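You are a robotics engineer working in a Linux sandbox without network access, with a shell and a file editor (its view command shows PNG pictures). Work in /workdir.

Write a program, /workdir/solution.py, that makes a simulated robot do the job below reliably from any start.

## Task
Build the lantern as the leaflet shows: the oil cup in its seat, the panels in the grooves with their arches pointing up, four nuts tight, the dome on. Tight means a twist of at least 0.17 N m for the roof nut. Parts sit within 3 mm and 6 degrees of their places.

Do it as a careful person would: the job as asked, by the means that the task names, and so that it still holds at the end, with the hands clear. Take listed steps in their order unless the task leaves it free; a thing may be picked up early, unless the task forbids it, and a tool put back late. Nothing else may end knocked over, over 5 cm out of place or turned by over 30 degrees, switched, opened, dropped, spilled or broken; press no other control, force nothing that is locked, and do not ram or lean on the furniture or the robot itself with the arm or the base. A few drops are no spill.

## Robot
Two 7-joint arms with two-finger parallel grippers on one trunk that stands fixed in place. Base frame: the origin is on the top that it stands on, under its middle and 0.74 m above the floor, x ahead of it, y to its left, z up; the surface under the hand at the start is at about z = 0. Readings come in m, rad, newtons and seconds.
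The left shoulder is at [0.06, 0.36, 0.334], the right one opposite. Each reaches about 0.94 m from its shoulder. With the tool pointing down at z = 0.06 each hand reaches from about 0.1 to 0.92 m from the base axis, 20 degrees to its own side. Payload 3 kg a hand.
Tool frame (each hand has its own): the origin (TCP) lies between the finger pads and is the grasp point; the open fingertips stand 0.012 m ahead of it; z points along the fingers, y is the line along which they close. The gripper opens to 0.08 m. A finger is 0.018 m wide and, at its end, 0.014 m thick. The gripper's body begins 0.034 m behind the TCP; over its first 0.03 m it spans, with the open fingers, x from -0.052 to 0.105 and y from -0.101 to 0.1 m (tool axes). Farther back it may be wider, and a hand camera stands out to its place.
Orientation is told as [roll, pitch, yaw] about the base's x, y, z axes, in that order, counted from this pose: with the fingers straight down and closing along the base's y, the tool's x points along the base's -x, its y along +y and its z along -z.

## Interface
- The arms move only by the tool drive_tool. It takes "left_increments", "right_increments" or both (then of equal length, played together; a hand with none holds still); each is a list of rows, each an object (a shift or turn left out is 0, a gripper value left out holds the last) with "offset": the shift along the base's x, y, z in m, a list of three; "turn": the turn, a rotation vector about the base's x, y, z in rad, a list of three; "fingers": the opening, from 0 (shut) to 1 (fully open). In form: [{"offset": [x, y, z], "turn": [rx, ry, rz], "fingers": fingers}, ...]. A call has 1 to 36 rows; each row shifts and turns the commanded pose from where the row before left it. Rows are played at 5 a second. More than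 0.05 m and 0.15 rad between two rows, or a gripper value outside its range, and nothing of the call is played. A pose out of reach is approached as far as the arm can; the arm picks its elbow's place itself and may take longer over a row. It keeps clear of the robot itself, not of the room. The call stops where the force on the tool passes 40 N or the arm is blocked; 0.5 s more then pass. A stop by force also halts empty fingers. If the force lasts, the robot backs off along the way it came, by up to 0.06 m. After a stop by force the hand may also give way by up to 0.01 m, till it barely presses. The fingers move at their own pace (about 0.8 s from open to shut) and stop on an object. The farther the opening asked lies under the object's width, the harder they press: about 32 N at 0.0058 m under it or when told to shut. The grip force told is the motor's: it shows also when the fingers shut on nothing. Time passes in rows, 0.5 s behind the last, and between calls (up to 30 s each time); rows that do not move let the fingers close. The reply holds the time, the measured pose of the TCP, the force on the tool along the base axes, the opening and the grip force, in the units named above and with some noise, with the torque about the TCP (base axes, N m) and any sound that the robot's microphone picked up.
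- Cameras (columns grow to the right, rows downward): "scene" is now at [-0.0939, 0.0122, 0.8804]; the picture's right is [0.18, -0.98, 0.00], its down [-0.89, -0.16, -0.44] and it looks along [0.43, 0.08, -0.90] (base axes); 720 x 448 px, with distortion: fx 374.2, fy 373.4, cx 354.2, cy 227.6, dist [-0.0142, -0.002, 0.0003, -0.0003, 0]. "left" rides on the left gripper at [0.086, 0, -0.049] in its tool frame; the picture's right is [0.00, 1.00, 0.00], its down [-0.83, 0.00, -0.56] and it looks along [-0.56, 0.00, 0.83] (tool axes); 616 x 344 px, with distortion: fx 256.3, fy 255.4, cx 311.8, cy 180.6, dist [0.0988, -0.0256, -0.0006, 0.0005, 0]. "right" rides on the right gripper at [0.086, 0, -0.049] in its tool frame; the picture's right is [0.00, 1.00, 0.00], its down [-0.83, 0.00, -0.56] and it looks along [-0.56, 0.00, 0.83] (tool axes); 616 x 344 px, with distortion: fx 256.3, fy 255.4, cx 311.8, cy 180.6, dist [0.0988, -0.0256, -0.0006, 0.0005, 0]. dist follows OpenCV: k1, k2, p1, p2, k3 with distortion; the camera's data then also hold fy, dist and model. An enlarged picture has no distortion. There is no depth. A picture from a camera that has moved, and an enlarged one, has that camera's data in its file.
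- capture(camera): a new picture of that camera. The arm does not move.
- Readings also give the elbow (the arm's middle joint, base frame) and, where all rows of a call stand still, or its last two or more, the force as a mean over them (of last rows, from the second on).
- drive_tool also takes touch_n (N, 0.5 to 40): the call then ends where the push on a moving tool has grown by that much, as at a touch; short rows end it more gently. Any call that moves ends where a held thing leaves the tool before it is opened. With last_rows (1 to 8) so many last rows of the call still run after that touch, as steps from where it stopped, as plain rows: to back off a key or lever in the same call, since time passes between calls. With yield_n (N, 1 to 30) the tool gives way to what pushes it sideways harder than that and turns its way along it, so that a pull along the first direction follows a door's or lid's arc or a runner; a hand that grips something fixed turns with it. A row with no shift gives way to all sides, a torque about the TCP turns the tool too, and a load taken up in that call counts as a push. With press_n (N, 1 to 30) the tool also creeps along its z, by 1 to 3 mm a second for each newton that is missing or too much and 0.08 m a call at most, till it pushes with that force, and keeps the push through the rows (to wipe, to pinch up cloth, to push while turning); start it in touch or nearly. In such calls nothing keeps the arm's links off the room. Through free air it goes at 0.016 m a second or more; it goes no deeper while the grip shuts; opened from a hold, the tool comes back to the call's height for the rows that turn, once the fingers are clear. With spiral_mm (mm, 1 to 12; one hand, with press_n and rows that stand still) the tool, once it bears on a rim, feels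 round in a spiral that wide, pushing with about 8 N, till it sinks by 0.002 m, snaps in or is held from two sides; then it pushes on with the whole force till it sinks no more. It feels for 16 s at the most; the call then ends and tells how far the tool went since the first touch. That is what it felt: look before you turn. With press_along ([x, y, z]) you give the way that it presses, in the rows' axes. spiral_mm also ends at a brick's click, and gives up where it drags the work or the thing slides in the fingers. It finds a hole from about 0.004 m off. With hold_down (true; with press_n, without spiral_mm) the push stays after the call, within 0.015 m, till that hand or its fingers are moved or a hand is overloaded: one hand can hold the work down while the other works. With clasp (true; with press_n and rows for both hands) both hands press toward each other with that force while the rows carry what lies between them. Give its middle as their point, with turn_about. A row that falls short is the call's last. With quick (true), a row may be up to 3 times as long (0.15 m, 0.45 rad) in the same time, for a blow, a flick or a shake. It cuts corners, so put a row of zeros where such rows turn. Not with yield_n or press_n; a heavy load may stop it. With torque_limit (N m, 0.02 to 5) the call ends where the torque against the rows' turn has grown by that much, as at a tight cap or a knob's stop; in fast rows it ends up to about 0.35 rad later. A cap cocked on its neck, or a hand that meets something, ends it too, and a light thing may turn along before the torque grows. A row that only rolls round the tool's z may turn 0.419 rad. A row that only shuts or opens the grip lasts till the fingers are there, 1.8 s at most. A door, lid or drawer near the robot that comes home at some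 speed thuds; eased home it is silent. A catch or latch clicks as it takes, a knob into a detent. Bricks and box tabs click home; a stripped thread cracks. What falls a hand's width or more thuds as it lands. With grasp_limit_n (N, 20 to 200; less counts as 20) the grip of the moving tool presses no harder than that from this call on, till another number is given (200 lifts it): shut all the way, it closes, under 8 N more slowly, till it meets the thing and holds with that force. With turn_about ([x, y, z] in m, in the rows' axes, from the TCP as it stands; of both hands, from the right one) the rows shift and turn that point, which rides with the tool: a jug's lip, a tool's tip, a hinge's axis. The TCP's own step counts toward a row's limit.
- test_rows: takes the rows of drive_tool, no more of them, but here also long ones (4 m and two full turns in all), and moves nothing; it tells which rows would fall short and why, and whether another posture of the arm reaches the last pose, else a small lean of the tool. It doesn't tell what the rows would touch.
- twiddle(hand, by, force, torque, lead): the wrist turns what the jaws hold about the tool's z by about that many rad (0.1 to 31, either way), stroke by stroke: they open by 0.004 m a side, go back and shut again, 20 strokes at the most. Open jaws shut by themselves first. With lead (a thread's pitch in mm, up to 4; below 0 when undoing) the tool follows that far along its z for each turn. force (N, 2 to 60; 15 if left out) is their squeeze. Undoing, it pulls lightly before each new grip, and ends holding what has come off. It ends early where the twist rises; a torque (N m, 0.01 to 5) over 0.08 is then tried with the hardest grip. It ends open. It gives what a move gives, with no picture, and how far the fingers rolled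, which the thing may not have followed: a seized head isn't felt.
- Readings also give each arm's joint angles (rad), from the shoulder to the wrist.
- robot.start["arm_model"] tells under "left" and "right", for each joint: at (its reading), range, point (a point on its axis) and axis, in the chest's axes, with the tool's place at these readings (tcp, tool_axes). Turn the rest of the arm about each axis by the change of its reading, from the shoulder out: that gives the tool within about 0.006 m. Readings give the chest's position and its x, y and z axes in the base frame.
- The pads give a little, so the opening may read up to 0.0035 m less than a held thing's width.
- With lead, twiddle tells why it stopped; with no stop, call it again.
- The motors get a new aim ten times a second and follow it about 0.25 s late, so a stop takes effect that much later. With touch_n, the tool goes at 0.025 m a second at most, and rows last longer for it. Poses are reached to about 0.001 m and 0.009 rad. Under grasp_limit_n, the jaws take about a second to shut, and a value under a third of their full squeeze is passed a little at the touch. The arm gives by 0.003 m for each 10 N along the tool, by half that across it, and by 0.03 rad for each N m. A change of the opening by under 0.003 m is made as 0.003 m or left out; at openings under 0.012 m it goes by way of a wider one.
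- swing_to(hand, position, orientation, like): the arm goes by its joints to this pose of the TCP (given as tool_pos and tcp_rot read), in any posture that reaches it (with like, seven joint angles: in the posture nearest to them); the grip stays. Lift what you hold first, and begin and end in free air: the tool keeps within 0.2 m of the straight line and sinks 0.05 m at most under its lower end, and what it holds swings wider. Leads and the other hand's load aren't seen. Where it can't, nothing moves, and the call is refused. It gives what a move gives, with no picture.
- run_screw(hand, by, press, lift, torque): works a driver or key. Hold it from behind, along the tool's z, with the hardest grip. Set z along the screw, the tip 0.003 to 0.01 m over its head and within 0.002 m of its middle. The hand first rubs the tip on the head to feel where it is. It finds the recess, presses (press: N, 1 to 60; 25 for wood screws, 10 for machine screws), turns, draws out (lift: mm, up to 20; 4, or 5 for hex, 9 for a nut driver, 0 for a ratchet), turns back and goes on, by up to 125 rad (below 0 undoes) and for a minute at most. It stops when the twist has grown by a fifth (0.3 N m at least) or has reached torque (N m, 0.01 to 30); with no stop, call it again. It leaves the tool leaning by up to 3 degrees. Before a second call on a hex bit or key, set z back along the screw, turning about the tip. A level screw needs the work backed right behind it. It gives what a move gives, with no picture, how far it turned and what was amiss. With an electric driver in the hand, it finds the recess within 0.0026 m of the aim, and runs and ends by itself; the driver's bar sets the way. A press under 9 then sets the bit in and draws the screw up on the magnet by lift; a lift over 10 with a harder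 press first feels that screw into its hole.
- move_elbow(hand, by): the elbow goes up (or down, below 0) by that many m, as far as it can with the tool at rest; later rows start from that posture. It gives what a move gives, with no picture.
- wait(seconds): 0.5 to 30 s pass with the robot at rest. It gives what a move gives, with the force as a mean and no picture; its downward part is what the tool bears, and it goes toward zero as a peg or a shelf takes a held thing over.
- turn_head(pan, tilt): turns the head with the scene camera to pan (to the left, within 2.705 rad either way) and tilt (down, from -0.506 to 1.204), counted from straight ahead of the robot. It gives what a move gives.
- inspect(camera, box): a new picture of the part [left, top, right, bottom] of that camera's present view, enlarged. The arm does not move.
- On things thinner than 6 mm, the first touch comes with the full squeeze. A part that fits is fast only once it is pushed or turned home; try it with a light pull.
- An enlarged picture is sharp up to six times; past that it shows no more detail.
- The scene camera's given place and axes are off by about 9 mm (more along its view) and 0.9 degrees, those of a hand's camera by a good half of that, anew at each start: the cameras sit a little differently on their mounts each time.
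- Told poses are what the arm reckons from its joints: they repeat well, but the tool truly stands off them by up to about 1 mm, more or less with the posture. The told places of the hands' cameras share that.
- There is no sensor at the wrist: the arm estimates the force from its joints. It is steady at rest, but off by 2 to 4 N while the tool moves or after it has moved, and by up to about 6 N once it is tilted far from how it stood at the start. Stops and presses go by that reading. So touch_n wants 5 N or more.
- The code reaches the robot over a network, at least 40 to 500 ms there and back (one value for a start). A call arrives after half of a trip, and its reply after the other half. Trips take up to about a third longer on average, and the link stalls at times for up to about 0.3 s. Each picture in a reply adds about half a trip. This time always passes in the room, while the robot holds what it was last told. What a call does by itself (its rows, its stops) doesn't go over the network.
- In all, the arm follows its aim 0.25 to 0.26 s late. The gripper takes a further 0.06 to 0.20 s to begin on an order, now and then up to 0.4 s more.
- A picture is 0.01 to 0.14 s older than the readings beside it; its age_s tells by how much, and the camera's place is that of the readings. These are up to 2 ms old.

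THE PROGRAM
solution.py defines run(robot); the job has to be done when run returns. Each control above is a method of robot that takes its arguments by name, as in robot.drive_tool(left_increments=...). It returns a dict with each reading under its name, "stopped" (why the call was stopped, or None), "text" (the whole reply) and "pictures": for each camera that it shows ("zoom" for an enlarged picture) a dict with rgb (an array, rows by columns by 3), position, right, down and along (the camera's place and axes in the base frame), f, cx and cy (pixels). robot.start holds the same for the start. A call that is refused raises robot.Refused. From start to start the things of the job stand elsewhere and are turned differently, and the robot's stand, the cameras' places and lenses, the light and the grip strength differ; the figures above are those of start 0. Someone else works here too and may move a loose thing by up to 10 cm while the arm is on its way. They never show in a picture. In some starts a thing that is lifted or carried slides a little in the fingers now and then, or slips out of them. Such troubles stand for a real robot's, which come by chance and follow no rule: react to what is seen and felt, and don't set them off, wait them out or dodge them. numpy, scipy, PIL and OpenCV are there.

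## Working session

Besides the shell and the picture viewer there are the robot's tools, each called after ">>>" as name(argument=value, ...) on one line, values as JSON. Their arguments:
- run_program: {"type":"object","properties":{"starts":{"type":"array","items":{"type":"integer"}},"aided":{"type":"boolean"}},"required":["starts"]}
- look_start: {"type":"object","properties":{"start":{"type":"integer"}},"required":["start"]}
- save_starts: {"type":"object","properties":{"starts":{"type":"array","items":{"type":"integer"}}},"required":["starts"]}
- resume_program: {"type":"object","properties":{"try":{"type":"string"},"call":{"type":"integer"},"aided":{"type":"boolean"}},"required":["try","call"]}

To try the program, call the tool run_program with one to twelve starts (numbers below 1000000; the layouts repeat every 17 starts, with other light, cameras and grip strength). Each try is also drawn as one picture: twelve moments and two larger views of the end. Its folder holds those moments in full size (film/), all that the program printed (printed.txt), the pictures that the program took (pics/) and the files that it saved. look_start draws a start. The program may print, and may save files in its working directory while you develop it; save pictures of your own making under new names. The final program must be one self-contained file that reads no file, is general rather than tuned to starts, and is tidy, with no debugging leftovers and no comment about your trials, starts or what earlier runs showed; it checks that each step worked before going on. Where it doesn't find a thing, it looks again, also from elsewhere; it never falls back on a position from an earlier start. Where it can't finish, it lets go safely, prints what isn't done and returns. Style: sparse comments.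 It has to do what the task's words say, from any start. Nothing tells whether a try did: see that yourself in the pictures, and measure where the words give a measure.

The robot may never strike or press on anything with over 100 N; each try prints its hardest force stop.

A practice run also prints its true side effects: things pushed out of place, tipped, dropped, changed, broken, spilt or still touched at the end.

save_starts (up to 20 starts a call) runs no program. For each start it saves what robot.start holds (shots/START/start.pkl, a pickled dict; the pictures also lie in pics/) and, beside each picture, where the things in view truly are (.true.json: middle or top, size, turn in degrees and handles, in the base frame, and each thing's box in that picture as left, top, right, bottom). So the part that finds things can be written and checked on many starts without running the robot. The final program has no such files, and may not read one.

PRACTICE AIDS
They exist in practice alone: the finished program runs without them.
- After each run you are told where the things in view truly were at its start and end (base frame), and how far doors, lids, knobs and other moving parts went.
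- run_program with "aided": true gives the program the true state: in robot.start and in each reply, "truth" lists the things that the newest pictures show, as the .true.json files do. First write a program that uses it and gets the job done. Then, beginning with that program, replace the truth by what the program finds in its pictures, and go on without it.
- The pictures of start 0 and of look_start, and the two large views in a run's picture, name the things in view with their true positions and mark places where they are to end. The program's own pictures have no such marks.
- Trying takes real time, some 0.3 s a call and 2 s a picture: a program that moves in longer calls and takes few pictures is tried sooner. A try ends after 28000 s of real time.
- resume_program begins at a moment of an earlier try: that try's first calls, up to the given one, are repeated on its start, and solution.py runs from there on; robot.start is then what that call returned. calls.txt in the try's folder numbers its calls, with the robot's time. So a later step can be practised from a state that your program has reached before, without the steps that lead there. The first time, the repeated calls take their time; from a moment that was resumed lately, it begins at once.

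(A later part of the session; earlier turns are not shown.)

```bash
cd /workdir; cat src/f_job.py
```

```text
# ---------------------------------------------------------------- handling

STEEPEST = 58 * DEG
MIDDLE = np.array([0.38, 0])
FROM_ABOVE = 0, -12, 12, -24, 24, -36, 36, 46, 55
FROM_BESIDE = [sign * lean for lean in (44, 62, 78, 93, 108, 124, 138) for sign in (1, -1)]
EDGEWAYS = [spin(z=90 * DEG), spin(z=-90 * DEG)]
Plan = namedtuple('Plan', 'cost seat arm pinch grasp posture', defaults=[np.inf, 0] + [None] * 4)


class Pinch:
    """A way to take a part, in mm and degrees.

    The pads close at a height over its foot, with the tool leaning from its axis and drawn back; the hand
    lifts it by hover, and has to let go when it is still short of its seat.
    """

    def __init__(self, height, width, opening, hover, leans, spins=turns(24), back=0, short=0, thin=False):
        self.width, self.opening, self.hover, self.back, self.short = MM * np.array([width, opening, hover, back, short])
        self.clearance, self.bite = (0.3 * MM, -0.5 * MM) if thin else (2.5 * MM, 4 * MM)
        self.poses = np.array([yaw @ shift(z=height * MM) @ spin(y=lean * DEG) @ FINGERS_DOWN @ shift(z=-self.back)
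                               for lean in leans for yaw in spins])
        self.tips = MM * np.array([(x, side * y, 12) for x in (-9, 9) for side in (-1, 1)
                                   for y in (width / 2, opening / 2 + 12)])

    def grasps(self, pose, boxes):
        """Tool poses in the part's frame, raised till the fingertips clear what is under them, and their costs."""
        tools = pose @ self.poses
        tips = placed(tools, self.tips)
        lift = np.maximum(height(tips, boxes) + self.clearance - tips[..., 2], 0).max(1)
        depth = np.abs(tools[:, 2, :3]) @ [0.009, 0, 0.012 - self.back]
        tools[:, 2, 3] += lift
        fair = (tilt_of(tools) < STEEPEST) & (lift < depth - self.bite)
        return inv(pose) @ tools[fair], (1.2 * tilt_of(tools) + 5 * np.abs(tools[:, 2, 1]))[fair]

    def descents(self, goals, sweep=0.):
        """Key poses of the way down to each goal, from the goal up."""
        twists = [goals @ spin(z=angle) for angle in (-sweep, sweep) if sweep]
        return np.stack(twists + [shift(z=self.hover * part) @ goals for part in (0, 0.25, 0.6, 1)], 1)


# The pinches that a part can be mounted with, and further ones to move it with.
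MOUNTING = {'cup': [Pinch(25, 39.5, 60, 80, FROM_ABOVE), Pinch(19, 38, 56, 80, FROM_BESIDE)],
            'post': [Pinch(91, 14, 28, 135, FROM_ABOVE, turns(4)), Pinch(91, 14, 28, 90, (44, -44, 54, -54), turns(4))],
            'panel': [Pinch(83, 2, 20, 135, (0, -12, 12), turns(2)),
                      Pinch(83, 2, 20, 110, (-24, 24, -36, 36, 48), turns(2), short=25),
                      Pinch(72, 74, 80, 90, (44, -44, 54, -54), EDGEWAYS, short=51, thin=True)],
            'roof': [Pinch(19.5, 54, 74, 80, (0, -12, 12, -24, 24, 36))],
            'nut': [Pinch(16.5, 25, 40, 70, [0])],
            'dome': [Pinch(66, 15, 36, 70, FROM_ABOVE), Pinch(23, 57, 76, 80, FROM_BESIDE)]}
MOVING = {**MOUNTING,
          'post': [Pinch(at, 14, 26, 70, FROM_BESIDE[2:-2], turns(4)) for at in (57, 25, 91)],
          'panel': [Pinch(at, 74, 80, 70, (48, -48, 62, -62, 118, -118, 132, -132), EDGEWAYS, thin=True)
                    for at in (45, 18, 74)],
          'nut': [Pinch(16.5, 25, 40, 70, FROM_ABOVE), Pinch(14.5, 25, 38, 70, FROM_BESIDE, back=6)]}
ANYHOW = Pinch(0, 0, 48, 60, FROM_ABOVE)
SHUT = Pinch(0, 0, 0, 70, (0, -20, 20, -40, 40), turns(12), back=12)
RING = Pinch(25.5, 31, 44, 70, (0, -12, 12), [SAME, spin(z=np.pi)])


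class Handler:
    """Takes parts, carries them and puts them on the table."""

    def __init__(self, robot):
        self.cell, self.base = Cell(robot), Thing('base')
        self.reserved = []
        self.unsure, self.parted = set(), set()

    def hand_of(self, thing):
        return thing.holder if thing.holder in self.cell.arms else None

    def loose(self):
        return [thing for thing in self.cell.standing() if thing.holder is None and thing.kind in MOVING]

    def placings(self, arm, thing, pinch, grasps, seats, sweep=0.):
        """Cost and hovering posture for each grasp at each seat."""
        goals = np.array([shift(z=pinch.short * seat[2, 2]) @ seat @ grasp for grasp in grasps for seat, _ in seats])
        _, first, index = np.unique(goals.reshape(-1, 16).round(4) + 0., axis=0, return_index=True, return_inverse=True)
        goals, index = goals[first], index.ravel()
        outward = goals[:, :2, 3] - self.base.pose[:2, 3]
        facing = np.sum(unit(goals[:, :2, 0]) * unit(outward), 1)
        fair = np.abs(facing) > 0.97 if sweep else tilt_of(goals) < STEEPEST
        costs, postures = np.full(len(goals), np.inf), np.zeros((len(goals), 7))
        costs[fair], postures[fair] = arm.rate(pinch.descents(goals[fair], sweep), pinch.opening, [thing])
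        costs += 1.2 * tilt_of(goals) + 0.2 * (abs(norm(outward, axis=1) - 0.05) < 0.03) * (1 - facing)
        return (costs[index].reshape(len(grasps), -1) + [cost for _, cost in seats],
                postures[index].reshape(len(grasps), -1, 7))

    def choose(self, thing, pinches, seats, sweep=0., limit=np.inf):
        """The cheapest plan to take a thing to one of the seats."""
        best, boxes = Plan(limit), self.cell.boxes([thing])
        for rank, pinch in enumerate(pinches):
            origin = shift(*cloud([thing]).mean(0)) if pinch is ANYHOW else thing.pose
            grasps, extra = pinch.grasps(origin, boxes)
            grasps, extra = inv(thing.pose) @ origin @ grasps, extra + 0.5 * rank
            fair = tilt_of(np.array([seat for seat, _ in seats])[:, None] @ grasps).min(0) < STEEPEST
            for arm in self.cell.arms:
                chosen = np.flatnonzero(fair & (extra < best.cost))
                costs, postures = arm.rate(pinch.descents(thing.pose @ grasps[chosen]), pinch.opening, [thing])
                costs += extra[chosen] + 0.2 * (np.abs(arm.joints - REST)[:6].max() < 0.1)
                cheap = [k for k in np.argsort(costs) if costs[k] < best.cost][:max(5, 300 // len(seats))]
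                if cheap:
                    costs = costs[cheap, None] + self.placings(arm, thing, pinch, grasps[chosen[cheap]], seats, sweep)[0]
                    if costs.min() < best.cost:
                        k, seat = np.unravel_index(costs.argmin(), costs.shape)
                        best = Plan(costs.min(), seat, arm, pinch, grasps[chosen[cheap[k]]], postures[cheap[k]])
        return best

    def free_spots(self, thing, count, ignored=()):
        """Roomy places on the table that both arms reach, each with a cost."""
        cell = self.cell
        spots = np.stack(np.meshgrid(np.arange(0.22, cell.far - 0.12, 0.02), np.arange(-0.44, 0.45, 0.02), 0), -1)
        spots = spots.reshape(-1, 3)
        boxes = cell.boxes([*thing.family(), *ignored]) + self.reserved
        boxes += [(self.base.pose, LANTERN)] * (thing is not self.base)
        points = apply(LYING[thing.kind] if thing.kind in MARKS else SAME, thing.shape.points)
        room = distance(spots, boxes) - max(norm(points[:, :2], axis=1).max(), 0.018)
        tall = distance(spots + [0, 0, 0.09], [box for box in boxes if box[1][4] > 0.06])
        feet = distance(spots, cell.columns)
        costs = (20 * np.maximum(0.06 - room, 0) + 8 * np.maximum(0.17 - tall, 0) + 8 * np.maximum(0.25 - feet, 0)
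                 + norm(spots[:, :2] - MIDDLE, axis=1) + 0.5 * norm(spots[:, :2] - thing.pose[:2, 3], axis=1))
        costs[(room < 0.008) | (spots[:, 1] < cell.right + 0.1)] = np.inf
        chosen = []
        while len(chosen) < count and np.isfinite(costs.min()):
            chosen.append((shift(*spots[costs.argmin()]), costs.min()))
            costs[norm(spots - chosen[-1][0][:3, 3], axis=1) < 0.07] = np.inf
        if not chosen:
            raise Trouble('there is no free place on the table')
        return chosen

    def table_seats(self, thing, attitude):
        return [(spot @ yaw @ attitude, cost) for spot, cost in self.free_spots(thing, 4) for yaw in turns(12)]

    def mislay(self, thing):
        thing.attach(None, thing.pose)
        self.cell.things += [thing] * (thing not in self.cell.things)
        self.cell.missing.append(thing)
        self.unsure.add(thing)

    def lose(self, thing, why):
        self.mislay(thing)
        raise Trouble(why)

    def locate(self, arm, view, thing, spread):
        """Measures a thing that stands on the table; if it has gone, it counts as missing."""
        if view.shows(view.project(cloud(thing.family()))).mean() < 0.2:
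            return
        before = thing.pose
        spins = not (upright(thing) and thing.kind in ROUND)
        axes = shift(*cloud([thing]).mean(0))
        support = view.fit(thing, axes, [spread, spread, 0, 0, 0, spins * spread * 12], self.cell.known())
        shown = view.outline(thing.family()) & ~view.outline(view.fingers + arm.load)
        if support < 0.25 or not shown.any() or view.masks()[1][shown].mean() > (0.45 if thing.kind == 'panel' else 0.3):
            thing.move(before)
            self.lose(thing, f'the {thing.kind} is not where it was')

    def refine(self, view, thing):
        """Measures a part within the play that its holder leaves it."""
        play = {'post': [0.001, 0.001, 0, 0.015, 0.015, 0.1], 'panel': [0.002, 0.001, 0, 0.1, 0.005, 0.02],
                'roof': [0.002, 0.002, 0, 0, 0, 0.02]}.get(thing.kind, [0.002, 0.002, 0, 0, 0, 0])
        return view.fit(thing, thing.pose, play, self.cell.known(), whole=False)

    def find_grooves(self, view, post):
        """Turns a post by quarters till its grooves lie as the notches in its top; tells whether it had to."""
        contrasts = np.full(4, np.nan)
        for k, side in enumerate(turns(4)):
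            levels = []
            for across in ((-0.8, 0, 0.8), (-3.5, 3.5)):
                spots = apply(post.pose @ side, MM * np.array([(x, y, 103.2) for x in (4.2, 5.2, 6.2) for y in across]))
                pixels = view.project(spots[~view.hidden(spots, [post])])
                if len(pixels) > 2:
                    levels.append(np.median(map_coordinates(view.image.mean(2), pixels.T[::-1], order=1)))
            if len(levels) == 2:
                contrasts[k] = abs(levels[0] / levels[1] - 1)
        votes = np.nan_to_num(contrasts / np.nanmax([*contrasts, 0.2]) - 0.5)
        quarter = np.argmax(votes + np.roll(votes, -1) + [0.3, 0, 0, 0])
        post.move(post.pose @ turns(4)[quarter])
        return quarter > 0

    def holds(self, arm):
        return abs(arm.opening - arm.width) < min(0.003, 0.6 * arm.width)

    def check_hold(self, arm, thing):
        if not self.holds(arm):
            raise Trouble(f'the {thing.kind} has slipped in the fingers')

    def measure_held(self, arm, view, thing, drops=(0, 0.003, 0.011)):
        """Measures how a part lies between the pads; a slide is believed only if it fits clearly better."""
        self.check_hold(arm, thing)
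        before, known, tried = thing.pose, self.cell.known(), []
        play = [0.0002, 0.0006, 0, 0.008, 0.015, 0.01] if thing.kind in MARKS else [0.001, 0.0006, 0, 0.003, 0.003, 0]
        for drop in drops:
            thing.move(shift(z=-drop) @ before)
            if drop:
                view.fit(thing, SAME, [0, 0, 0.004, 0, 0, 0], known)
            tried.append((view.fit(thing, arm.pose, play, known) - 0.03 * bool(drop) - 8 * drop, thing.pose))
        support, pose = max(tried, key=lambda entry: entry[0])
        thing.move(pose if support > 0.25 else before)
        if support <= 0.25:
            raise Trouble(f'the {thing.kind} cannot be made out in the fingers')

    def over(self, thing, goal):
        """The pose from which the open fingers come straight down round a thing."""
        way = unit([0, 0, 1] - goal[2, 1] * goal[:3, 1])
        return shift(*way * np.clip(cloud([thing])[:, 2].max() - goal[2, 3] + 0.022, 0.015, 0.06)) @ goal

    def approach(self, thing, plan):
        """Brings the open hand over a thing and measures it from close by."""
        arm, root, planned = plan.arm, thing.holder or thing, thing.pose
        self.cell.other(arm).park()
        arm.travel(plan.posture)
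        self.locate(arm, arm.look(cloud(root.family()), 0.02), root, 0.014)
        if norm(gap(planned, thing.pose)[0]) > 0.01:
            raise Trouble(f'the {thing.kind} stands off the place that was planned for')
        arm.go(self.over(thing, thing.pose @ plan.grasp), opening=plan.pinch.opening)
        view = arm.look(cloud([thing]))
        if root is thing:
            self.locate(arm, view, thing, 0.004)
            if thing.kind in MARKS and not upright(thing) and turn_right_way([view], thing, self.cell.known()):
                thing.move(lying(thing, LYING[thing.kind]))
                raise Trouble(f'the {thing.kind} lies the other way round than was planned for')
        elif self.refine(view, thing) < 0.35:
            self.lose(thing, f'the {thing.kind} is not in its place in the {root.kind}')
        elif thing.kind == 'post':
            self.unsure.discard(thing)
            if self.find_grooves(view, thing):
                raise Trouble('the post has its grooves on other sides than was planned for')

    def reach(self, thing, plan):
        arm, goal = plan.arm, thing.pose @ plan.grasp
        arm.go(shift(*0.7 * gap(goal, self.over(thing, goal))[0]) @ goal)
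        deeper = 0.003 * (plan.pinch.bite < 0)
        if arm.go(shift(z=-deeper) @ goal, step=0.004, touch=7) and gap(goal, arm.pose)[0][2] > 0.002:
            arm.barred.append(goal)
            raise Trouble(f'the hand met something on its way down to the {thing.kind}')

    def take(self, thing, plan):
        arm, pinch = plan.arm, plan.pinch
        self.reach(thing, plan)
        arm.grip(0)
        if arm.opening < 0.001 or pinch.width and abs(arm.opening - pinch.width) > 0.003:
            arm.grip(pinch.opening)
            arm.barred.append(arm.pose)
            raise Trouble(f'the fingers did not close well on the {thing.kind}')
        askew = gap(inv(plan.grasp), inv(arm.pose) @ thing.pose)[0]
        thing.attach(arm, shift(askew[0], 0, askew[2]) @ inv(plan.grasp))
        arm.pinch, arm.width, arm.patience = pinch, arm.opening, 3
        arm.drive([{'offset': [0, 0, 0.002]}] * 2)
        arm.rise(0.016, step=0.005)
        arm.rise(pinch.hover - 0.02, step=0.03)
        self.check_hold(arm, thing)

    def carry(self, arm, thing, seats, sweep=0.):
        """Brings the held thing over the best of the seats and tells which that is."""
        costs, postures = self.placings(arm, thing, arm.pinch, [inv(thing.place)], seats, sweep)
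        if not np.isfinite(costs.min()):
            raise Trouble(f'the {thing.kind} cannot be brought to its place as it is held')
        arm.travel(postures[0, costs.argmin()])
        return int(costs.argmin())

    def release(self, arm, thing, holder, place):
        arm.grip(arm.pinch.opening)
        thing.attach(holder, place)
        arm.rise(0.03, step=0.01)
        arm.rise(0.04)

    def set_down(self, arm, thing, seats, rest=None):
        """Puts the held thing on the table. Without a rest pose that it comes to, it has to be looked for."""
        seat = seats[self.carry(arm, thing, seats)][0]
        arm.go(shift(z=0.03) @ seat @ inv(thing.place))
        if rest is not None:
            self.measure_held(arm, arm.look(cloud([thing]), 0.015), thing)
        arm.go(shift(z=-0.004) @ seat @ inv(thing.place), step=0.002, touch=5)
        self.cell.things += [thing] * (thing not in self.cell.things)
        if rest is None:
            self.mislay(thing)
            self.release(arm, thing, None, thing.pose)
        else:
            self.release(arm, thing, None, levelled(thing.pose, rest))
            self.locate(arm, arm.look(cloud([thing]), 0.02), thing, 0.008)

    def put_away(self, arm, thing):
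        """Puts a held thing on the table as it is, or with the hand straightened."""
        straight = spin(*unit(np.cross(arm.pose[:3, 2], [0, 0, -1])) * tilt_of(arm.pose))
        options = [(thing.pose, 0, 0), (straight @ thing.pose, 0.003, 1.5), (straight @ thing.pose, 0.015, 3)]
        self.set_down(arm, thing, [(seat, cost + extra) for pose, up, extra in options
                                   for seat, cost in self.table_seats(thing, shift(z=up) @ grounded(thing.kind, pose))])

    def shift_to(self, thing, pinches, seats, rest, limit):
        """Moves a thing to one of these places on the table; False if no arm can at less than this cost."""
        plan = self.choose(thing, pinches, seats, limit=limit)
        if plan.arm:
            self.approach(thing, plan)
            self.take(thing, plan)
            self.set_down(plan.arm, thing, seats, rest)
        return bool(plan.arm)

    def stand_up(self, thing, limit):
        """Sets a round part upright in a roomy place; a lying one with the hand tilted first one way, then the other."""
        leans = (0,) if upright(thing) or thing.kind != 'nut' else (8, 16)
        seats = [(seat, cost + lean / 15) for lean in leans
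                 for seat, cost in self.table_seats(thing, shift(z=8.6 * MM * np.sin(lean * DEG)) @ spin(y=lean * DEG))]
        return self.shift_to(thing, MOVING[thing.kind], seats, SAME, limit)

    def lay_down(self, thing, limit):
        """Lays a part in a roomy place, turned so that a tilted hand can take it there."""
        rest, pinch = LYING[thing.kind], (MOVING if thing.kind in ROUND else MOUNTING)[thing.kind][-1]
        grasps = pinch.grasps(rest, [])[0]
        grasps = grasps[(tilt_of(grasps) < STEEPEST) & (np.abs((rest @ grasps)[:, 2, 1]) < 0.01)]
        seats = self.table_seats(thing, rest)
        later = np.min([self.placings(arm, thing, pinch, grasps, seats)[0] for arm in self.cell.arms], (0, 1))
        seats = [(seat, cost) for (seat, _), cost in zip(seats, later) if np.isfinite(cost)]
        return bool(seats) and self.shift_to(thing, MOVING[thing.kind], seats, rest, limit)

    def fetch(self, thing, limit):
        """Takes a part any way round and puts it in a roomy place."""
        return self.shift_to(thing, [ANYHOW], self.table_seats(thing, grounded(thing.kind, thing.pose)), None, limit)

    def make_room(self, thing):
        """Moves a loose part to a better place or attitude; False if no hand gets at it."""
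        return not thing.holder and any(
            thing.kind not in MARKS and self.stand_up(thing, limit)
            or thing.kind in LYING and not upright(thing) and self.lay_down(thing, limit)
            or thing.kind == 'nut' and self.fetch(thing, limit) for limit in (5.3, np.inf))

    def open_ways(self, thing):
        """Short shifts over the table that nothing bars to a thing, those to the most room first."""
        balls, ways = placed(thing.pose, filling(thing)), np.insert(0.06 * circle(16), 2, 0, 1)
        tracks = balls + np.linspace(0, ways, 7, axis=1)[:, :, None]
        room = distance(tracks, self.cell.boxes([thing]) + self.cell.columns).min(2)
        ends = tracks[:, -1].mean(1)
        costs = norm(ends[:, :2] - MIDDLE, axis=1) - 3 * np.minimum(room[:, -1], 0.08)
        fair = (room.min(1) > min(room[0, 0] - 0.003, 0.02)) & (ends[:, 1] > self.cell.right + 0.06)
        return [ways[k] for k in np.argsort(costs) if fair[k]]

    def rake(self, thing):
        """Pushes a loose part toward open ground with the shut fingers, or draws it with their tips on top of it."""
        balls = filling(thing)
        spots, low = placed(thing.pose, balls), cloud([thing])[:, 2].min()
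        top = max(spots, key=lambda spot: spot[2] - 2 * norm((spot - spots.mean(0))[:2])) + [0, 0, balls[0, 3]]
        for way, behind in product(self.open_ways(thing), (True, False)[int(top[2] - low < 0.012):]):
            back = behind * (0.025 - ((cloud([thing]) - top) @ unit(way)).min())
            tools = shift(*top - back * unit(way) - [0, 0, behind * (top[2] - low - 0.008)]) @ SHUT.poses
            way = way + back * unit(way) / 2
            paths = np.stack([shift(*way * part + [0, 0, up * (top[2] - low + 0.04)]) @ tools
                              for part, up in ((1, 1), (1, 0), (0.5, 0), (0, 0), (0, 1))], 1)
            for arm in self.cell.arms:
                costs, postures = arm.rate(paths, 0, [thing])
                costs += 2 * tilt_of(tools)
                if np.isfinite(costs.min()):
                    self.cell.other(arm).park()
                    arm.travel(postures[costs.argmin()])
                    arm.go(shift(z=0.02) @ tools[costs.argmin()], opening=0)
                    self.mislay(thing)
                    arm.go(shift(z=-0.003 if behind else -0.015) @ tools[costs.argmin()], step=0.002, touch=6)
                    arm.go(shift(*way) @ arm.pose, step=0.004, touch=15)
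                    return True
        return False

    def clear_round(self, thing):
        """Moves a loose neighbour away from a thing; False if there is none left that a hand gets at."""
        for other in sorted(self.loose(), key=lambda other: norm(gap(thing.pose, other.pose)[0])):
            near = distance(cloud([thing]), other.boxes()).min() < 0.03 + 1.5 * cloud([other])[:, 2].max()
            if near and other is not thing and (thing, other) not in self.parted and self.make_room(other):
                self.parted.add((thing, other))
                return True
        return False
```

```bash
cd /workdir; cat src/g_job.py
```

```text
# ---------------------------------------------------------------- the job

STROKE = 0.835
EASY = 2.5
# How high over its seat a part first meets the lantern.
ENTRY = {'cup': 0.005, 'post': 0.011, 'panel': 0.092, 'roof': 0.012, 'nut': 0.009, 'dome': 0.007}
# How far over its seat it may be let go.
HOME = {'cup': 0.003, 'post': 0.005, 'panel': 0.02, 'roof': 0.005, 'nut': 0.007, 'dome': 0.004}


class Job(Handler):
    def __init__(self, robot):
        super().__init__(robot)
        self.racks = [Thing('post rack'), Thing('panel rack')]
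        self.parts = [Thing('cup'), *self.racks[0].load, *self.racks[1].load, Thing('roof'),
                      *[Thing('nut') for _ in range(4)], Thing('dome')]
        self.slack = set()

    def mounted(self, kind):
        return [part for part in self.base.load if part.kind == kind]

    def settled(self, part):
        if part.holder is not self.base or part.kind != 'post':
            return part.holder is self.base and part not in self.slack
        return part not in self.unsure and any(norm(part.place - place) < 0.5 for place in PLACES['post'])

    def vacancies(self, part):
        """The places on the base that are left for a part, as seats, and how far the hand turns there.

        A post that no hand brings in the right way round may go in otherwise and be turned afterwards.
        """
        spins = SPINS['post'] if part.kind == 'post' and part.holder is not self.base else [SAME]
        options = [(place @ turn, 1.5 * bool(k)) for k, turn in enumerate(spins)
                   for place in vacant(PLACES[part.kind], self.base, part)]
        return ([place for place, _ in options], [(self.base.pose @ place, cost) for place, cost in options],
                STROKE * (part.kind == 'nut'))

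    # ------------------------------------------------------------ making ready

    def rehearse(self, site, rated, ignored=()):
        """Thinks the build through with the base at a site; tells the sum of the costs that rated gives the parts."""
        saved, missing = [(thing, thing.holder, thing.place) for thing in [self.base, *self.parts]], self.cell.missing
        self.cell.missing = [*missing, *ignored]
        self.base.attach(None, site)
        total = 0.
        for part in self.parts:
            if part.holder is not self.base and np.isfinite(total):
                places, *goal = self.vacancies(part)
                plan = rated(part, *goal)
                total += plan.cost
                part.attach(self.base, places[plan.seat])
        for thing, holder, place in saved:
            thing.attach(holder, place)
        self.cell.missing = missing
        return total

    def effort(self, part, seats, sweep):
        """What a part costs at its best seat; a loose one could be moved first, so its own place doesn't count."""
        pinch = MOUNTING[part.kind][0]
        if part.holder in self.racks:
            return self.choose(part, MOUNTING[part.kind][:-1], seats, sweep)
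        grasps = pinch.poses[::24 if part.kind in ROUND else 1]
        costs = np.min([self.placings(arm, part, pinch, grasps, seats, sweep)[0] for arm in self.cell.arms], (0, 1))
        return Plan(costs.min(), costs.argmin())

    def pull(self, way):
        """The cheapest plan to pull the base this way by its ring, and the loose parts that lie in its track."""
        base, loose, best = self.base, self.loose(), Plan()
        track = placed(np.array([shift(*way * part) @ base.pose for part in np.linspace(0, 1, 15)]), filling(base))
        room = distance(track, self.cell.boxes([base, *loose]) + self.cell.columns).min(1)
        tools = shift(*base.pose[:3, 3]) @ spin(z=heading(way) + np.pi / 2) @ RING.poses
        paths = np.stack([shift(*way * part + [0, 0, up * RING.hover]) @ tools
                          for part, up in ((1, 1), (1, 0), (0.5, 0), (0, 0), (0, 1))], 1)
        for arm in self.cell.arms if room.min() > min(room[0] - 0.002, 0.02) else ():
            costs, postures = arm.rate(paths, RING.opening, [base, *loose])
            costs += 1.2 * tilt_of(tools)
            if costs.min() < best.cost:
                best = Plan(costs.min(), 0, arm, RING, inv(base.pose) @ tools[costs.argmin()], postures[costs.argmin()])
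        return best, [part for part in loose if distance(track, part.boxes()).min() < 0.02
                      or best.arm and distance(placed(paths[:, 1:4], hand_balls(0.04)), part.boxes()).min() < 0.02]

    def site_base(self):
        """Pulls the base toward the middle of the table if there is no room to work where it stands."""
        base, options = self.base, []
        if np.isfinite(self.rehearse(base.pose, self.effort, self.loose())):
            return
        inward = heading(MIDDLE - base.pose[:2, 3])
        for length, angle in product((0.07, 0.13, 0.2, 0.28), (-60, -30, 0, 30, 60)):
            way = length * spin(z=inward + angle * DEG)[:3, 0]
            plan, blockers = self.pull(way)
            if plan.arm and (length < 0.2 or len(options) < 3):
                cost = self.rehearse(shift(*way) @ base.pose, self.effort, self.loose())
                print('site', way, cost, plan.cost, len(blockers))
                if np.isfinite(cost):
                    options.append((cost + plan.cost + 3 * len(blockers) + 10 * length, way, plan, blockers))
        for _, way, plan, blockers in sorted(options, key=lambda option: option[0]):
            self.reserved = [(shift(*way * part) @ base.pose, LANTERN) for part in np.linspace(0, 1, 6)]
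            if all(self.make_room(part) for part in blockers):
                self.drag(plan, way)
                break
        self.reserved = []

    def drag(self, plan, way):
        arm, base = plan.arm, self.base
        self.approach(base, plan)
        self.reach(base, plan)
        arm.grip(RING.width)
        arm.go(shift(*way) @ arm.pose, step=0.008)
        arm.pinch = RING
        self.release(arm, base, None, shift(*way) @ base.pose)
        self.locate(arm, arm.look(cloud([base]), 0.02), base, 0.014)

    def prepare(self, part):
        """Stands a nut up, and moves a part that the lantern would hem in; False if no hand gets at it yet."""
        def rated(other, *goal):
            return self.choose(part, MOUNTING[part.kind], *goal) if other is part else Plan(0)

        return upright(part) and self.rehearse(self.base.pose, rated) < EASY or self.make_room(part) and upright(part)

    def make_ready(self):
        self.persist(self.site_base)
        waiting = [part for part in self.loose() if part.kind != 'cup']
        for _ in range(3):
            waiting = [part for part in waiting if not self.persist(self.prepare, part)]

    # ------------------------------------------------------------ mounting

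    def guides(self, part, place):
        """The mounted parts that a part goes into or onto."""
        if part.kind in ('nut', 'dome'):
            return self.mounted('roof')
        posts = sorted(self.mounted('post'), key=lambda post: norm((post.place - place)[:2, 3]))
        return posts[:{'panel': 2, 'roof': 4}.get(part.kind, 0)]

    def seat(self, part, place):
        """Where a part belongs, going by its guides."""
        pose, guides = self.base.pose @ place, self.guides(part, place)
        if part.kind == 'panel':
            a, b = (min(apply(post.pose, GROOVE_TOPS), key=lambda top: norm(top - pose[:3, 3])) for post in guides)
            return shift(*(a + b)[:2] / 2, pose[2, 3]) @ spin(z=heading((b - a) * np.sign((b - a) @ pose[:3, 0])))
        if part.kind == 'roof':
            pose[:2, 3] = np.mean([(post.pose @ shift(z=0.115))[:2, 3] for post in guides], 0)
        elif guides:
            roof = guides[0]
            pose = roof.pose @ inv(min(PLACES['roof'], key=lambda ideal: norm(ideal - roof.place))) @ place
        return pose

    def sight(self, arm, part, place):
        """Measures the held part and its seat, first in a wide picture, then in a close one."""
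        view = arm.look(cloud(self.base.family() + [part]))
        self.measure_held(arm, view, part)
        self.locate(arm, view, self.base, 0.006)
        seat, points = self.seat(part, place), cloud([part])
        points = points[points[:, 2] < points[:, 2].min() + 0.05]
        view = arm.look(np.vstack([points, seat[:3, 3] + [0, 0, ENTRY[part.kind]]]), 0.025)
        self.measure_held(arm, view, part, [0])
        if not self.mounted('roof'):
            view.fit(self.base, seat, [0.002, 0.002, 0, 0, 0, 0.005], self.cell.known())
        if part.kind != 'roof':
            for guide in self.guides(part, place):
                self.refine(view, guide)

    def twist(self, arm, nut, angle, **options):
        arm.drive([{'turn': [0, 0, angle / 12]}] * 12, turn_about=gap(arm.pose, nut.pose)[0].tolist(), **options)

    def insert(self, arm, part, place):
        """Lowers the held part into its seat, or starts a nut on its stud."""
        short = arm.pinch.short
        entry = ENTRY[part.kind] - short

        def aim(height):
            goal = self.seat(part, place) @ inv(part.place)
            return shift(*aside * MM * unit(goal[:2, 0]), short + height) @ goal

        def left():
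            return gap(aim(0), arm.pose)[0][2]

        view = arm.look(cloud(self.base.family() + [part]))
        self.measure_held(arm, view, part)
        self.locate(arm, view, self.base, 0.012)
        for aside in (0, 0, -1.4, 1.4, -2.8, 2.8):
            arm.go(aim(entry + 0.012), step=0.03)
            self.sight(arm, part, place)
            for height in (0.008, 0.005, 0.002):
                arm.go(aim(entry + height))
            if entry > 0.03 and not arm.go(aim(entry - 0.008), step=0.002, touch=6):
                arm.go(aim(0.006), step=0.005, touch=8)
            if part.kind == 'nut':
                arm.go(aim(0.004), step=0.002, touch=6)
                self.twist(arm, part, -2 * STROKE, press_n=5, press_along=[0, 0, -1])
                if left() > 0.0068:
                    arm.drive([{}] * 3, press_n=8, press_along=[0, 0, -1], spiral_mm=3)
            elif entry < 0.03 or left() < 0.01:
                arm.go(aim(0 if short else -0.004), step=0.002, touch=6)
            print(part.kind, 'left', (gap(aim(0), arm.pose)[0] / MM).round(1), arm.reading('contact_force'))
            self.check_hold(arm, part)
            if left() < HOME[part.kind]:
                return
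            if part.kind == 'nut':
                self.twist(arm, part, 2 * STROKE)
            if not self.withdraw(arm, entry + 0.012 - left()):
                return
        raise Trouble(f'the {part.kind} does not go into its place')

    def withdraw(self, arm, height):
        """Lifts a hand; False if what it holds is fast."""
        arm.rise(0.002)
        return not arm.rise(max(height - 0.002, 0.002), step=0.003, touch=12)

    def screw(self, arm, nut, place):
        """Runs a nut that has just been started down in quick strokes, then twists it till the wrist feels it tight."""
        end = shift(*nut.pose[:2, 3], place[2, 3] + 0.0195) @ spin(z=heading(-arm.pose[:3, 0])) @ FINGERS_DOWN
        forth = [{'fingers': 0}] + [{'turn': [0, 0, -STROKE / 2]}] * 4
        back = [{'fingers': 0.39}] + [{'turn': [0, 0, STROKE / 2]}] * 4
        started = nut.holder is arm
        arm.grip(0.031)
        nut.attach(self.base, place)
        self.slack.add(nut)
        arm.go(end)
        for _ in range(6 * started):
            if arm.drive((back + forth) * 3) or arm.opening < 0.02:
                break
        if self.tighten(arm, end):
            self.slack.remove(nut)

    def tighten(self, arm, end):
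        for _ in range(32):
            arm.grip(0.031)
            arm.go(end @ spin(z=-2 * STROKE))
            stopped = self.cell.call('twiddle', hand=arm.name, by=2 * STROKE, lead=1, torque=0.26, force=40)['stopped']
            print('twiddle', stopped)
            if stopped and ('twist' in stopped or 'nothing' in stopped):
                return 'twist' in stopped
        return False

    def return_to(self, nut):
        """Brings an open hand down round a nut that is on its stud, and tells which hand that is."""
        pinch, seats, plans = MOUNTING['nut'][0], [(nut.pose @ yaw, 0) for yaw in turns(24)], []
        for arm in self.cell.arms:
            costs, postures = self.placings(arm, nut, pinch, pinch.poses[:1], seats, STROKE)
            plans.append(Plan(costs.min(), 0, arm, pinch, pinch.poses[costs.argmin()], postures[0, costs.argmin()]))
        plan = min(plans, key=lambda plan: plan.cost)
        if np.isinf(plan.cost):
            raise Trouble('no hand reaches the nut on its stud')
        self.approach(nut, plan)
        self.reach(nut, plan)
        plan.arm.pinch = pinch
        plan.arm.go(plan.arm.pose @ spin(z=STROKE))
        return plan.arm

    def verify(self, arm, part):
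        """Looks whether a part that was let go sits at its height in its place."""
        view = arm.look(cloud(self.base.family()))
        self.locate(arm, view, self.base, 0.005)
        seat = part.pose
        raised = view.fit(part, seat, [0.0003, 0.0003, 0.008, 0, 0, 0], self.cell.known())
        proud = gap(seat, part.pose)[0][2]
        part.move(seat)
        support = self.refine(view, part)
        if support < 0.3 or proud > 0.003 and raised > support + 0.1:
            self.lose(part, f'the {part.kind} is not seen in its place')

    def mount(self, part):
        """One step toward having a part in its place."""
        places, seats, sweep = self.vacancies(part)
        if part in self.slack and part.holder is self.base:
            arm, place = self.return_to(part), min(places, key=lambda place: norm((place - part.place)[:3, 3]))
        else:
            if not self.hand_of(part):
                plan = self.choose(part, MOUNTING[part.kind], seats, sweep)
                if not plan.arm:
                    return self.free(part)
                self.approach(part, plan)
                if self.settled(part):
                    return
                self.take(part, plan)
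            arm = part.holder
            place = places[self.carry(arm, part, seats, sweep)]
            self.insert(arm, part, place @ spin(z=sweep))
        if part.kind == 'nut':
            self.screw(arm, part, place)
        self.release(arm, part, self.base, inv(self.base.pose) @ self.seat(part, place))
        self.verify(arm, part)

    def free(self, part):
        """Moves a part that no hand can mount from where it is, or else what is in its way."""
        if not (self.make_room(part) or self.clear_round(part) or not part.holder and self.rake(part)):
            raise Trouble(f'no hand can bring the {part.kind} to its place')

    # ------------------------------------------------------------ putting things right

    def berths(self, part):
        """Holders and places that a part may have come to sit in."""
        berths = [(rack, slot) for rack in self.racks if RACKED[rack.kind][0] == part.kind
                  for slot in vacant(RACKED[rack.kind][1], rack, part)]
        if all(other.holder is self.base for other in self.parts[:self.parts.index(part)]):
            places = {(*place[:2, 3].round(3),): place for place in self.vacancies(part)[0]}
            berths += [(self.base, place) for place in places.values()]
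        return berths

    def review(self, views):
        """Corrects the places of the things that these views show, in case they were knocked."""
        for thing, view in product(self.cell.standing(), views):
            if thing.holder is None and view.shows(view.project(cloud(thing.family()))).mean() > 0.7:
                before, turn = thing.pose, 0.15 * (not upright(thing) or thing.kind not in ROUND)
                still = view.fit(thing, before, [0.001, 0.001, 0, 0, 0, 0], self.cell.known())
                axes = shift(*cloud([thing]).mean(0))
                if view.fit(thing, axes, [0.014, 0.014, 0, 0, 0, turn], self.cell.known()) < max(still + 0.1, 0.4):
                    thing.move(before)

    def seek(self, part):
        """Finds a part that has fallen or has been moved."""
        cell, berths, best = self.cell, self.berths(part), (0.45, None, None)
        for spot in cell.clues(part):
            views = cell.look_round(spot)
            if not views:
                continue
            self.review(views)
            search = Search(views, part, cell.known())
            seats = [holder.pose @ place for holder, place in berths]
            seats += [shift(z=0.006) @ seat for seat in seats if part.kind == 'nut']
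            poses = [(seat, 0.001, 0.1) for seat in seats if norm(seat[:2, 3] - spot[:2]) < 0.1]
            for pose, play, bonus in poses + [(pose, 0.002, 0) for pose in search.candidates(spot, cell.boxes())]:
                merit = search.merit(pose, play) + bonus
                apart = [cloud([part]).mean(0) - cloud([other]).mean(0) for other in cell.known() if other.kind == part.kind]
                if merit > best[0] and all(norm(way) > 0.012 for way in apart):
                    best = merit, part.pose, views
            if best[0] > 0.65:
                break
        _, pose, views = best
        if views is None:
            raise Trouble(f'the {part.kind} is nowhere to be seen')
        part.move(pose)
        cell.missing.remove(part)
        if part.kind in MARKS:
            turn_right_way(views, part, cell.known())
        for holder, place in berths:
            seat = holder.pose @ place
            pose = max((part.pose @ turn for turn in SPINS[part.kind]), key=lambda pose: pose[:3, 0] @ seat[:3, 0])
            way, turn = gap(seat, pose)
            proud = np.clip(way[2], 0, 0.007) * (part.kind == 'nut')
            if norm(way - [0, 0, proud]) < 0.003 and norm(turn) < (0.2 if holder in self.racks else 0.14):
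                cell.things.remove(part)
                self.slack |= {part} if part.kind == 'nut' else set()
                return part.attach(holder, shift(z=proud) @ place)
        if resting(part) is not None:
            part.move(resting(part))

    def lift_clear(self, arm):
        """Raises a hand with its part, or without it if that is gone or fast."""
        low = arm.pose[2, 3] < 0.2
        for thing in list(arm.load):
            arm.grip(0)
            if arm.opening < 0.001 or low and not self.withdraw(arm, 0.02):
                self.mislay(thing)
        if not arm.load and arm.reading('grasp_force') > 5:
            arm.grip(arm.opening + 0.008)
        if low:
            arm.rise(min(0.1, 0.22 - arm.pose[2, 3]), step=0.02)
        if not arm.load:
            arm.grip(0.08)

    def recover(self, keep=None):
        """Lifts the hands clear, puts down what they should not keep, and finds what is missing."""
        cell = self.cell
        for arm in cell.arms:
            self.lift_clear(arm)
            arm.patience -= 1
            for thing in list(arm.load):
                if thing is not keep or arm.patience < 0 or not self.holds(arm):
                    self.put_away(arm, thing)
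        if not set(cell.missing) <= set(self.parts):
            cell.find()
        for thing in list(cell.missing):
            if thing not in self.parts:
                raise Trouble(f'the {thing.kind} is nowhere to be seen')
            self.seek(thing)

    def persist(self, action, *arguments, keep=None):
        """Tries an action till it meets no trouble, putting things right in between."""
        for attempt in range(12):
            try:
                if attempt or self.cell.missing:
                    self.recover(keep)
                return action(*arguments)
            except Trouble as trouble:
                print('trouble:', trouble)
        raise Trouble('too many troubles in one step')

    def advance(self, part):
        if not self.settled(part):
            self.mount(part)

    def build(self):
        for part in self.parts:
            for _ in range(10):
                self.persist(self.advance, part, keep=part)
            if not self.settled(part):
                raise Trouble(f'the {part.kind} could not be mounted')

    def leave(self):
        """Puts down what the hands hold and takes them away."""
        self.cell.missing = []
        for arm in self.cell.arms:
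            try:
                self.lift_clear(arm)
                for thing in list(arm.load):
                    self.put_away(arm, thing)
                arm.park()
            except Trouble as trouble:
                print(f'the {arm.name} hand stays where it is:', trouble)


def run(robot):
    job = Job(robot)
    try:
        job.cell.survey([job.base, *job.racks, *[part for part in job.parts if not part.holder]])
        job.make_ready()
        job.build()
    except Trouble as trouble:
        print('not finished:', trouble)
    job.leave()
    for part in job.parts:
        if not job.settled(part):
            print(f'not done: a {part.kind} is not', 'tight' if part.kind == 'nut' else 'in its place')
```

```bash
cd /workdir; cat dev/debug.py; cat mk.sh sum.sh lg.sh v.sh resume.sh dev/ed.py; ls runs | tail -30
```

```text
# ---- development hooks
import pickle as _pk, time as _time, traceback as _tb, builtins as _bi
np.set_printoptions(precision=2,suppress=True,linewidth=170)
_L={'n':0,'calls':0,'views':[],'cell':None,'quiet':0}
_KIND={'lantern base':'base','oil cup':'cup','lantern roof':'roof','lantern dome':'dome','roof nut':'nut','grooved post':'post','pierced panel':'panel','post rack':'post rack','panel rack':'panel rack'}
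_MID={'base':9,'cup':13,'roof':9,'dome':39,'nut':16.7,'post':57.5,'panel':45.5,'post rack':8.5,'panel rack':11}
_f=open('log.txt','w'); _v=open('verbose.txt','w')
def _log(*a):
    c=_L['cell']; _bi.print('[%d %.0fs]'%(_L['calls'],c.readings['t'] if c else 0),*a,file=_f,flush=True)
def print(*a):
    _log('##',*a)
    if any(w in str(a[0]) for w in ('not fin','not done','not t','not s')): _bi.print('[%d]'%_L['calls'],*a)
_call=Cell.call
def call(self,name,**k):
    _L['cell']=self
    try: r=_call(self,name,**k)
    except Trouble:
        _log('REFUSED',name,{a:np.round(b,3).tolist() if a in('position','orientation','like') else b for a,b in k.items()},[a.joints for a in self.arms]); raise
    _L['calls']+=1
    if name!='inspect':
        kk={a:(('%d rows sum %s %s %s'%(len(b),np.sum([x.get('offset',[0,0,0]) for x in b],0)*1000,np.sum([x.get('turn',[0,0,0]) for x in b],0)/DEG,[x['fingers'] for x in b if 'fingers' in x])) if 'increments' in a else (np.round(b,3).tolist() if isinstance(b,list) else b)) for a,b in k.items()}
        _bi.print('[%d]'%_L['calls'],name,kk,'\n   ',r['text'].replace('\n',' | '),file=_v,flush=True)
    if r.get('stopped') and 'as much as was asked' not in r['stopped']: _log('STOP',name,r['stopped'])
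    if r.get('heard'): _log('HEARD',name,r['heard'])
    if name=='inspect': _L['pic']=r['pictures']['zoom']; _L['truth']=r.get('truth',[])
    return r
Cell.call=call
def _state(c):
    return [(t.kind,t.pose,getattr(t.holder,'kind',getattr(t.holder,'name',None))) for t in c.known()]
_look=Arm.look
def look(self,*a,**k):
    v=_look(self,*a,**k); v.id=_L['calls']; v.truth=_L['truth']; v.fits=[]
    p=dict(_L['pic']); p['rgb']=cv2.imencode('.png',p['rgb'])[1]
    _pk.dump(dict(id=v.id,pic=p,mount=self.mount,wood=self.wood,tool=self.pose,opening=self.opening,truth=v.truth,state=_state(self.cell),arm=self.name),_L['out']); _L['out'].flush()
    return v
Arm.look=look
def _err(t,truth):
    c=apply(t.pose,np.array([0,0,_MID[t.kind]*MM])); L=[u for u in truth if _KIND.get(u['name'])==t.kind]
    if not L: return ''
    u=min(L,key=lambda u:norm(c-u['centre'])); per={'base':90,'roof':90,'post':360,'panel':180,'post rack':180,'panel rack':180}.get(t.kind)
    y=(heading(t.pose[:3,0])/DEG-u['yaw']+per/2)%per-per/2 if per else 0
    return 'err %s %.1f tilt %.1f/%s'%(((c-u['centre'])/MM).round(1),y,np.arccos(np.clip(t.pose[2,2],-1,1))/DEG,u['tilt'])
_fit=View.fit
def fit(self,thing,axes,spread,others=(),whole=True):
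    b=thing.pose; s=_fit(self,thing,axes,spread,others,whole)
    if not _L['quiet']:
        w,r=gap(b,thing.pose); held=thing.holder in _L['cell'].arms
        _log('  fit v%d'%self.id,thing.kind+'*'*held,'%.2f'%s,'mv',(w/MM).round(1),(r/DEG).round(1),_err(thing,self.truth))
        _pk.dump(dict(fit=self.id,kind=thing.kind,dots=self.project(self.contour(thing.family() if whole else [thing],[o for o in others if o not in (thing.family() if whole else [thing])])[0])),_L['out'])
    return s
View.fit=fit
_ident=View.identify
def identify(self,*a):
    _L['quiet']=1; r=_ident(self,*a); _L['quiet']=0
    s=' '.join('%s %.2f'%(f[1].kind,f[3]) for f in sorted(self.found,key=lambda f:-f[0])[:4])
    if r: b=r[0].pose; r[0].move(r[1]); s+=' at %s '%r[1][:3,3]+_err(r[0],self.truth); r[0].move(b)
    _log('  identify v%d'%self.id,s); return r
View.identify=identify
def _wrap(cls,name,show=None):
    f=getattr(cls,name)
    def g(self,*a,**k):
        if not show: _log(name,*[getattr(x,'kind',getattr(x,'name','')) for x in a])
        t=_time.process_time(); r=f(self,*a,**k)
        if show: _log(name,show(self,a,r),'cpu %.1f'%(_time.process_time()-t))
        return r
    setattr(cls,name,g)
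for n in('approach','take','insert','set_down','release','recover','make_room','clear_round','stand_up','lay_down','screw','prepare','drag','seek','rake','fetch','return_to'): _wrap(Job,n)
_wrap(Job,'choose',lambda s,a,r:(a[0].kind,round(float(r.cost),2))+((r.arm.name,r.posture.round(2),'pinch %d tilt %.0f'%(a[1].index(r.pinch),tilt_of(a[0].pose@r.grasp)/DEG)) if r.arm else ()))
def _pose(t,P): 
    b=t.pose; t.move(P); s='%s tilt %.0f '%((apply(P,np.array([0,0,_MID[t.kind]*MM]))/MM).round(0),np.arccos(np.clip(P[2,2],-1,1))/DEG)+_err(t,_L.get('truth',[])); t.move(b); return s
_wrap(Search,'merit',lambda s,a,r:'%.2f (%.2f %.2f) '%(r,*s.parts)+_pose(s.thing,s.thing.pose))
_wrap(Search,'candidates',lambda s,a,r:(a[0].round(3),[v.id for v in s.views]))
_wrap(Cell,'map_room',lambda s,a,r:(round(s.far,3),round(s.left,3),round(s.right,3),[(t.pose[:2,3].round(3),round(heading(t.pose[:3,0])/DEG)) for t in s.leaflet]))
_wrap(Arm,'calibrate',lambda s,a,r:np.r_[s.mount[:3,3],gap(SAME,s.mount)[1]]*1000)
_PINCHES=[None,ANYHOW,RING]+[p for d in(MOUNTING,MOVING) for L in d.values() for p in L]
def _everything(job): return job.cell.arms+[job.base]+job.racks+job.parts
def _save(job):
    c=job.cell; E=_everything(job); ix=lambda t:None if t is None else E.index(t)
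    d=dict(things=[(ix(t.holder),t.place.tolist()) for t in E[2:]],listed=[ix(t) for t in c.things],missing=[ix(t) for t in c.missing],
           unsure=[ix(t) for t in job.unsure],holds=[(_PINCHES.index(a.pinch),a.width,a.patience) for a in c.arms],arms=[(a.mount.tolist(),np.array(a.wood).tolist(),a.eye.tolist()) for a in c.arms],fix=[(p.tolist(),[float(x) for x in b]) for p,b in c.fixtures],
           edges=[float(x) for x in(c.far,c.left,c.right)],leaflet=[t.pose.tolist() for t in c.leaflet],model=c.readings['arm_model'],
           lens=[{k:(np.array(v).tolist() if k!='rgb' else v.shape) for k,v in a.lens.items() if k in('rgb','f','cx','cy','position','right','down','along')} for a in c.arms])
    _bi.print(_L['calls'],repr(d),file=open('states.txt','a'))
def _load(robot,d,calls):
    st=dict(robot.start); st['arm_model']=d['model']; st['pictures']={n:dict(l,rgb=np.zeros(l['rgb'])) for n,l in zip(('left','right'),d['lens'])}
    class P:
        start=st
        def __getattr__(s,n): return getattr(robot,n)
    job=Job(P()); c=job.cell; E=_everything(job); _L['calls']=calls; _L['cell']=c
    for t,(h,p) in zip(E[2:],d['things']): t.attach(None if h is None else E[h],np.array(p))
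    c.things=[E[k] for k in d['listed']]; c.missing=[E[k] for k in d['missing']]
    for a,(m,w,e) in zip(c.arms,d['arms']): a.mount,a.wood,a.eye=np.array(m),np.array(w),np.array(e)
    job.unsure={E[k] for k in d.get('unsure',[])}
    for a,(p,w,n) in zip(c.arms,d.get('holds',[])): a.pinch,a.width,a.patience=_PINCHES[p],w,n
    c.fixtures=[(np.array(p),tuple(b)) for p,b in d['fix']]; c.far,c.left,c.right=d['edges']; c.leaflet=[Thing('leaflet',np.array(p)) for p in d['leaflet']]
    return job
def _saving(name):
    f=getattr(Job,name)
    def g(self,*a,**k):
        _save(self); return f(self,*a,**k)
    setattr(Job,name,g)
for n in('mount','prepare','site_base','recover'): _saving(n)
_run=run
def run(robot):
    _L['out']=open('views.pkl','wb')
    try: _run(robot)
    except Exception: _bi.print(_tb.format_exc())
    _log('END cpu',_time.process_time()); _L['out'].close()
#!/bin/sh
cd /workdir; if [ "$1" = final ]; then cat src/*.py > solution.py; else cat src/*.py dev/debug.py $1 > solution.py; fi; python3 -m py_compile solution.py
#!/bin/sh
# sum.sh runs... : what was unusual
for r in "$@"; do echo "== $r"; python3 - $r <<'Q'
import sys,re
out=[];tw=0;last=None
for l in open(sys.argv[1]+'/log.txt'):
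    m=re.match(r'\[(\d+) \d+s\] (.*)',l)
    if not m: continue
    n,t=m[1],m[2].replace('## ','')
    if t.startswith('twiddle'):
        tw+=1
        if 'None' not in t: out.append('T%d'%tw+('' if 'twist' in t else t)); tw=0
    elif ' left [' in t:
        k=t.split()[0]; z=float(t.split('[')[1].split(']')[0].split()[2])
        if (k=='nut' and not 5<z<7) or (k!='nut' and abs(z)>1.5): out.append('%s:%s %.1f'%(n,k,z))
    elif t.startswith('site cost '): out.append(t[:14])
    elif t.startswith(('FAULT','seek','drag','lay_down','rake','fetch','return_to','clear_round','trouble','HEARD','REFUSED','END')) or (t.startswith('STOP') and 'twist' not in t and 'left the tool' not in t) or ('##' in l and 'not ' in t):
        t=t.replace('; the commanded pose is now the measured one','').replace('trouble: ','!')[:(16 if t.startswith('REF') else 90)]
        if t!=last: out.append(n+':'+t.strip())
        last=t
    elif t.startswith('approach'): last=None
print(' | '.join(out))
Q
done
#!/bin/sh
# lg.sh run from to : log lines
awk -v a=$2 -v b=$3 '{n=substr($1,2)+0} n>=a&&n<=b' $1/log.txt | sed 's/np.float64//g; s/array//g; s/ cpu [0-9.]*//; s/  */ /g; s/^\[\([0-9]*\) [0-9]*s\]/\1/' | cut -c1-${4:-150}
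#!/bin/sh
# v.sh run from to : compact replies
python3 - "$@" <<'P'
import sys,re
r,a,b=sys.argv[1],int(sys.argv[2]),int(sys.argv[3]); L=open(r+'/verbose.txt').read().split('\n')
for h,t in zip(L[::2],L[1::2]):
    n=int(h[1:h.index(']')])
    if a<=n<=b:
        arm='left' if 'left' in h else 'right'; o='right' if arm=='left' else 'left'
        parts=[p for p in t.strip().split(' | ') if not p.startswith((o+'_','chest','head','t:')) and 'elbow:' not in p and not p.startswith('truth')]
        print(h[:230]); print('    ',' | '.join(parts).replace(arm+'_','')[:900])
P
#!/bin/sh
# resume.sh runs/X call [body.py] : solution that goes on from a saved state
cd /workdir
python3 - "$@" > /tmp/res.py <<'P'
import sys
L=[l for l in open(sys.argv[1]+'/states.txt') if l.split()[0]==sys.argv[2]]
print('\n_STATE='+L[0].split(' ',1)[1])
print('def _body(job):\n    job.build()')
if len(sys.argv)>3: print(open(sys.argv[3]).read())
print('''def _run(robot):
    job=_load(robot,_STATE,%s)
    try: _body(job)
    except Trouble as t: print('not finished:',t)'''%sys.argv[2])
P
./mk.sh /tmp/res.py
def sub(f,a,b,n=1):
    s=open(f).read(); assert a in s,(f,a); open(f,'w').write(s.replace(a,b) if n==0 else s.replace(a,b,n))
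def between(f,a,b,new):
    s=open(f).read(); i=s.index(a); j=s.index(b,i) if b else len(s); open(f,'w').write(s[:i]+new+s[j:])
A,B,C,D,E,F,G=['/workdir/src/'+n+'.py' for n in 'a_math b_shapes c_vision d_arm e_cell f_job g_job'.split()]
025_start3
025_start4
025_start6
025_start7
025_start8
026_start7
027_start9
028_start9
029_start9
030_start9
031_start10
031_start11
031_start12
031_start13
031_start15
031_start16
031_start2
032_start1
032_start3
032_start4
032_start5
033_start14
033_start2
033_start9
034_start0
034_start1
034_start14
034_start15
034_start6
034_start8
```

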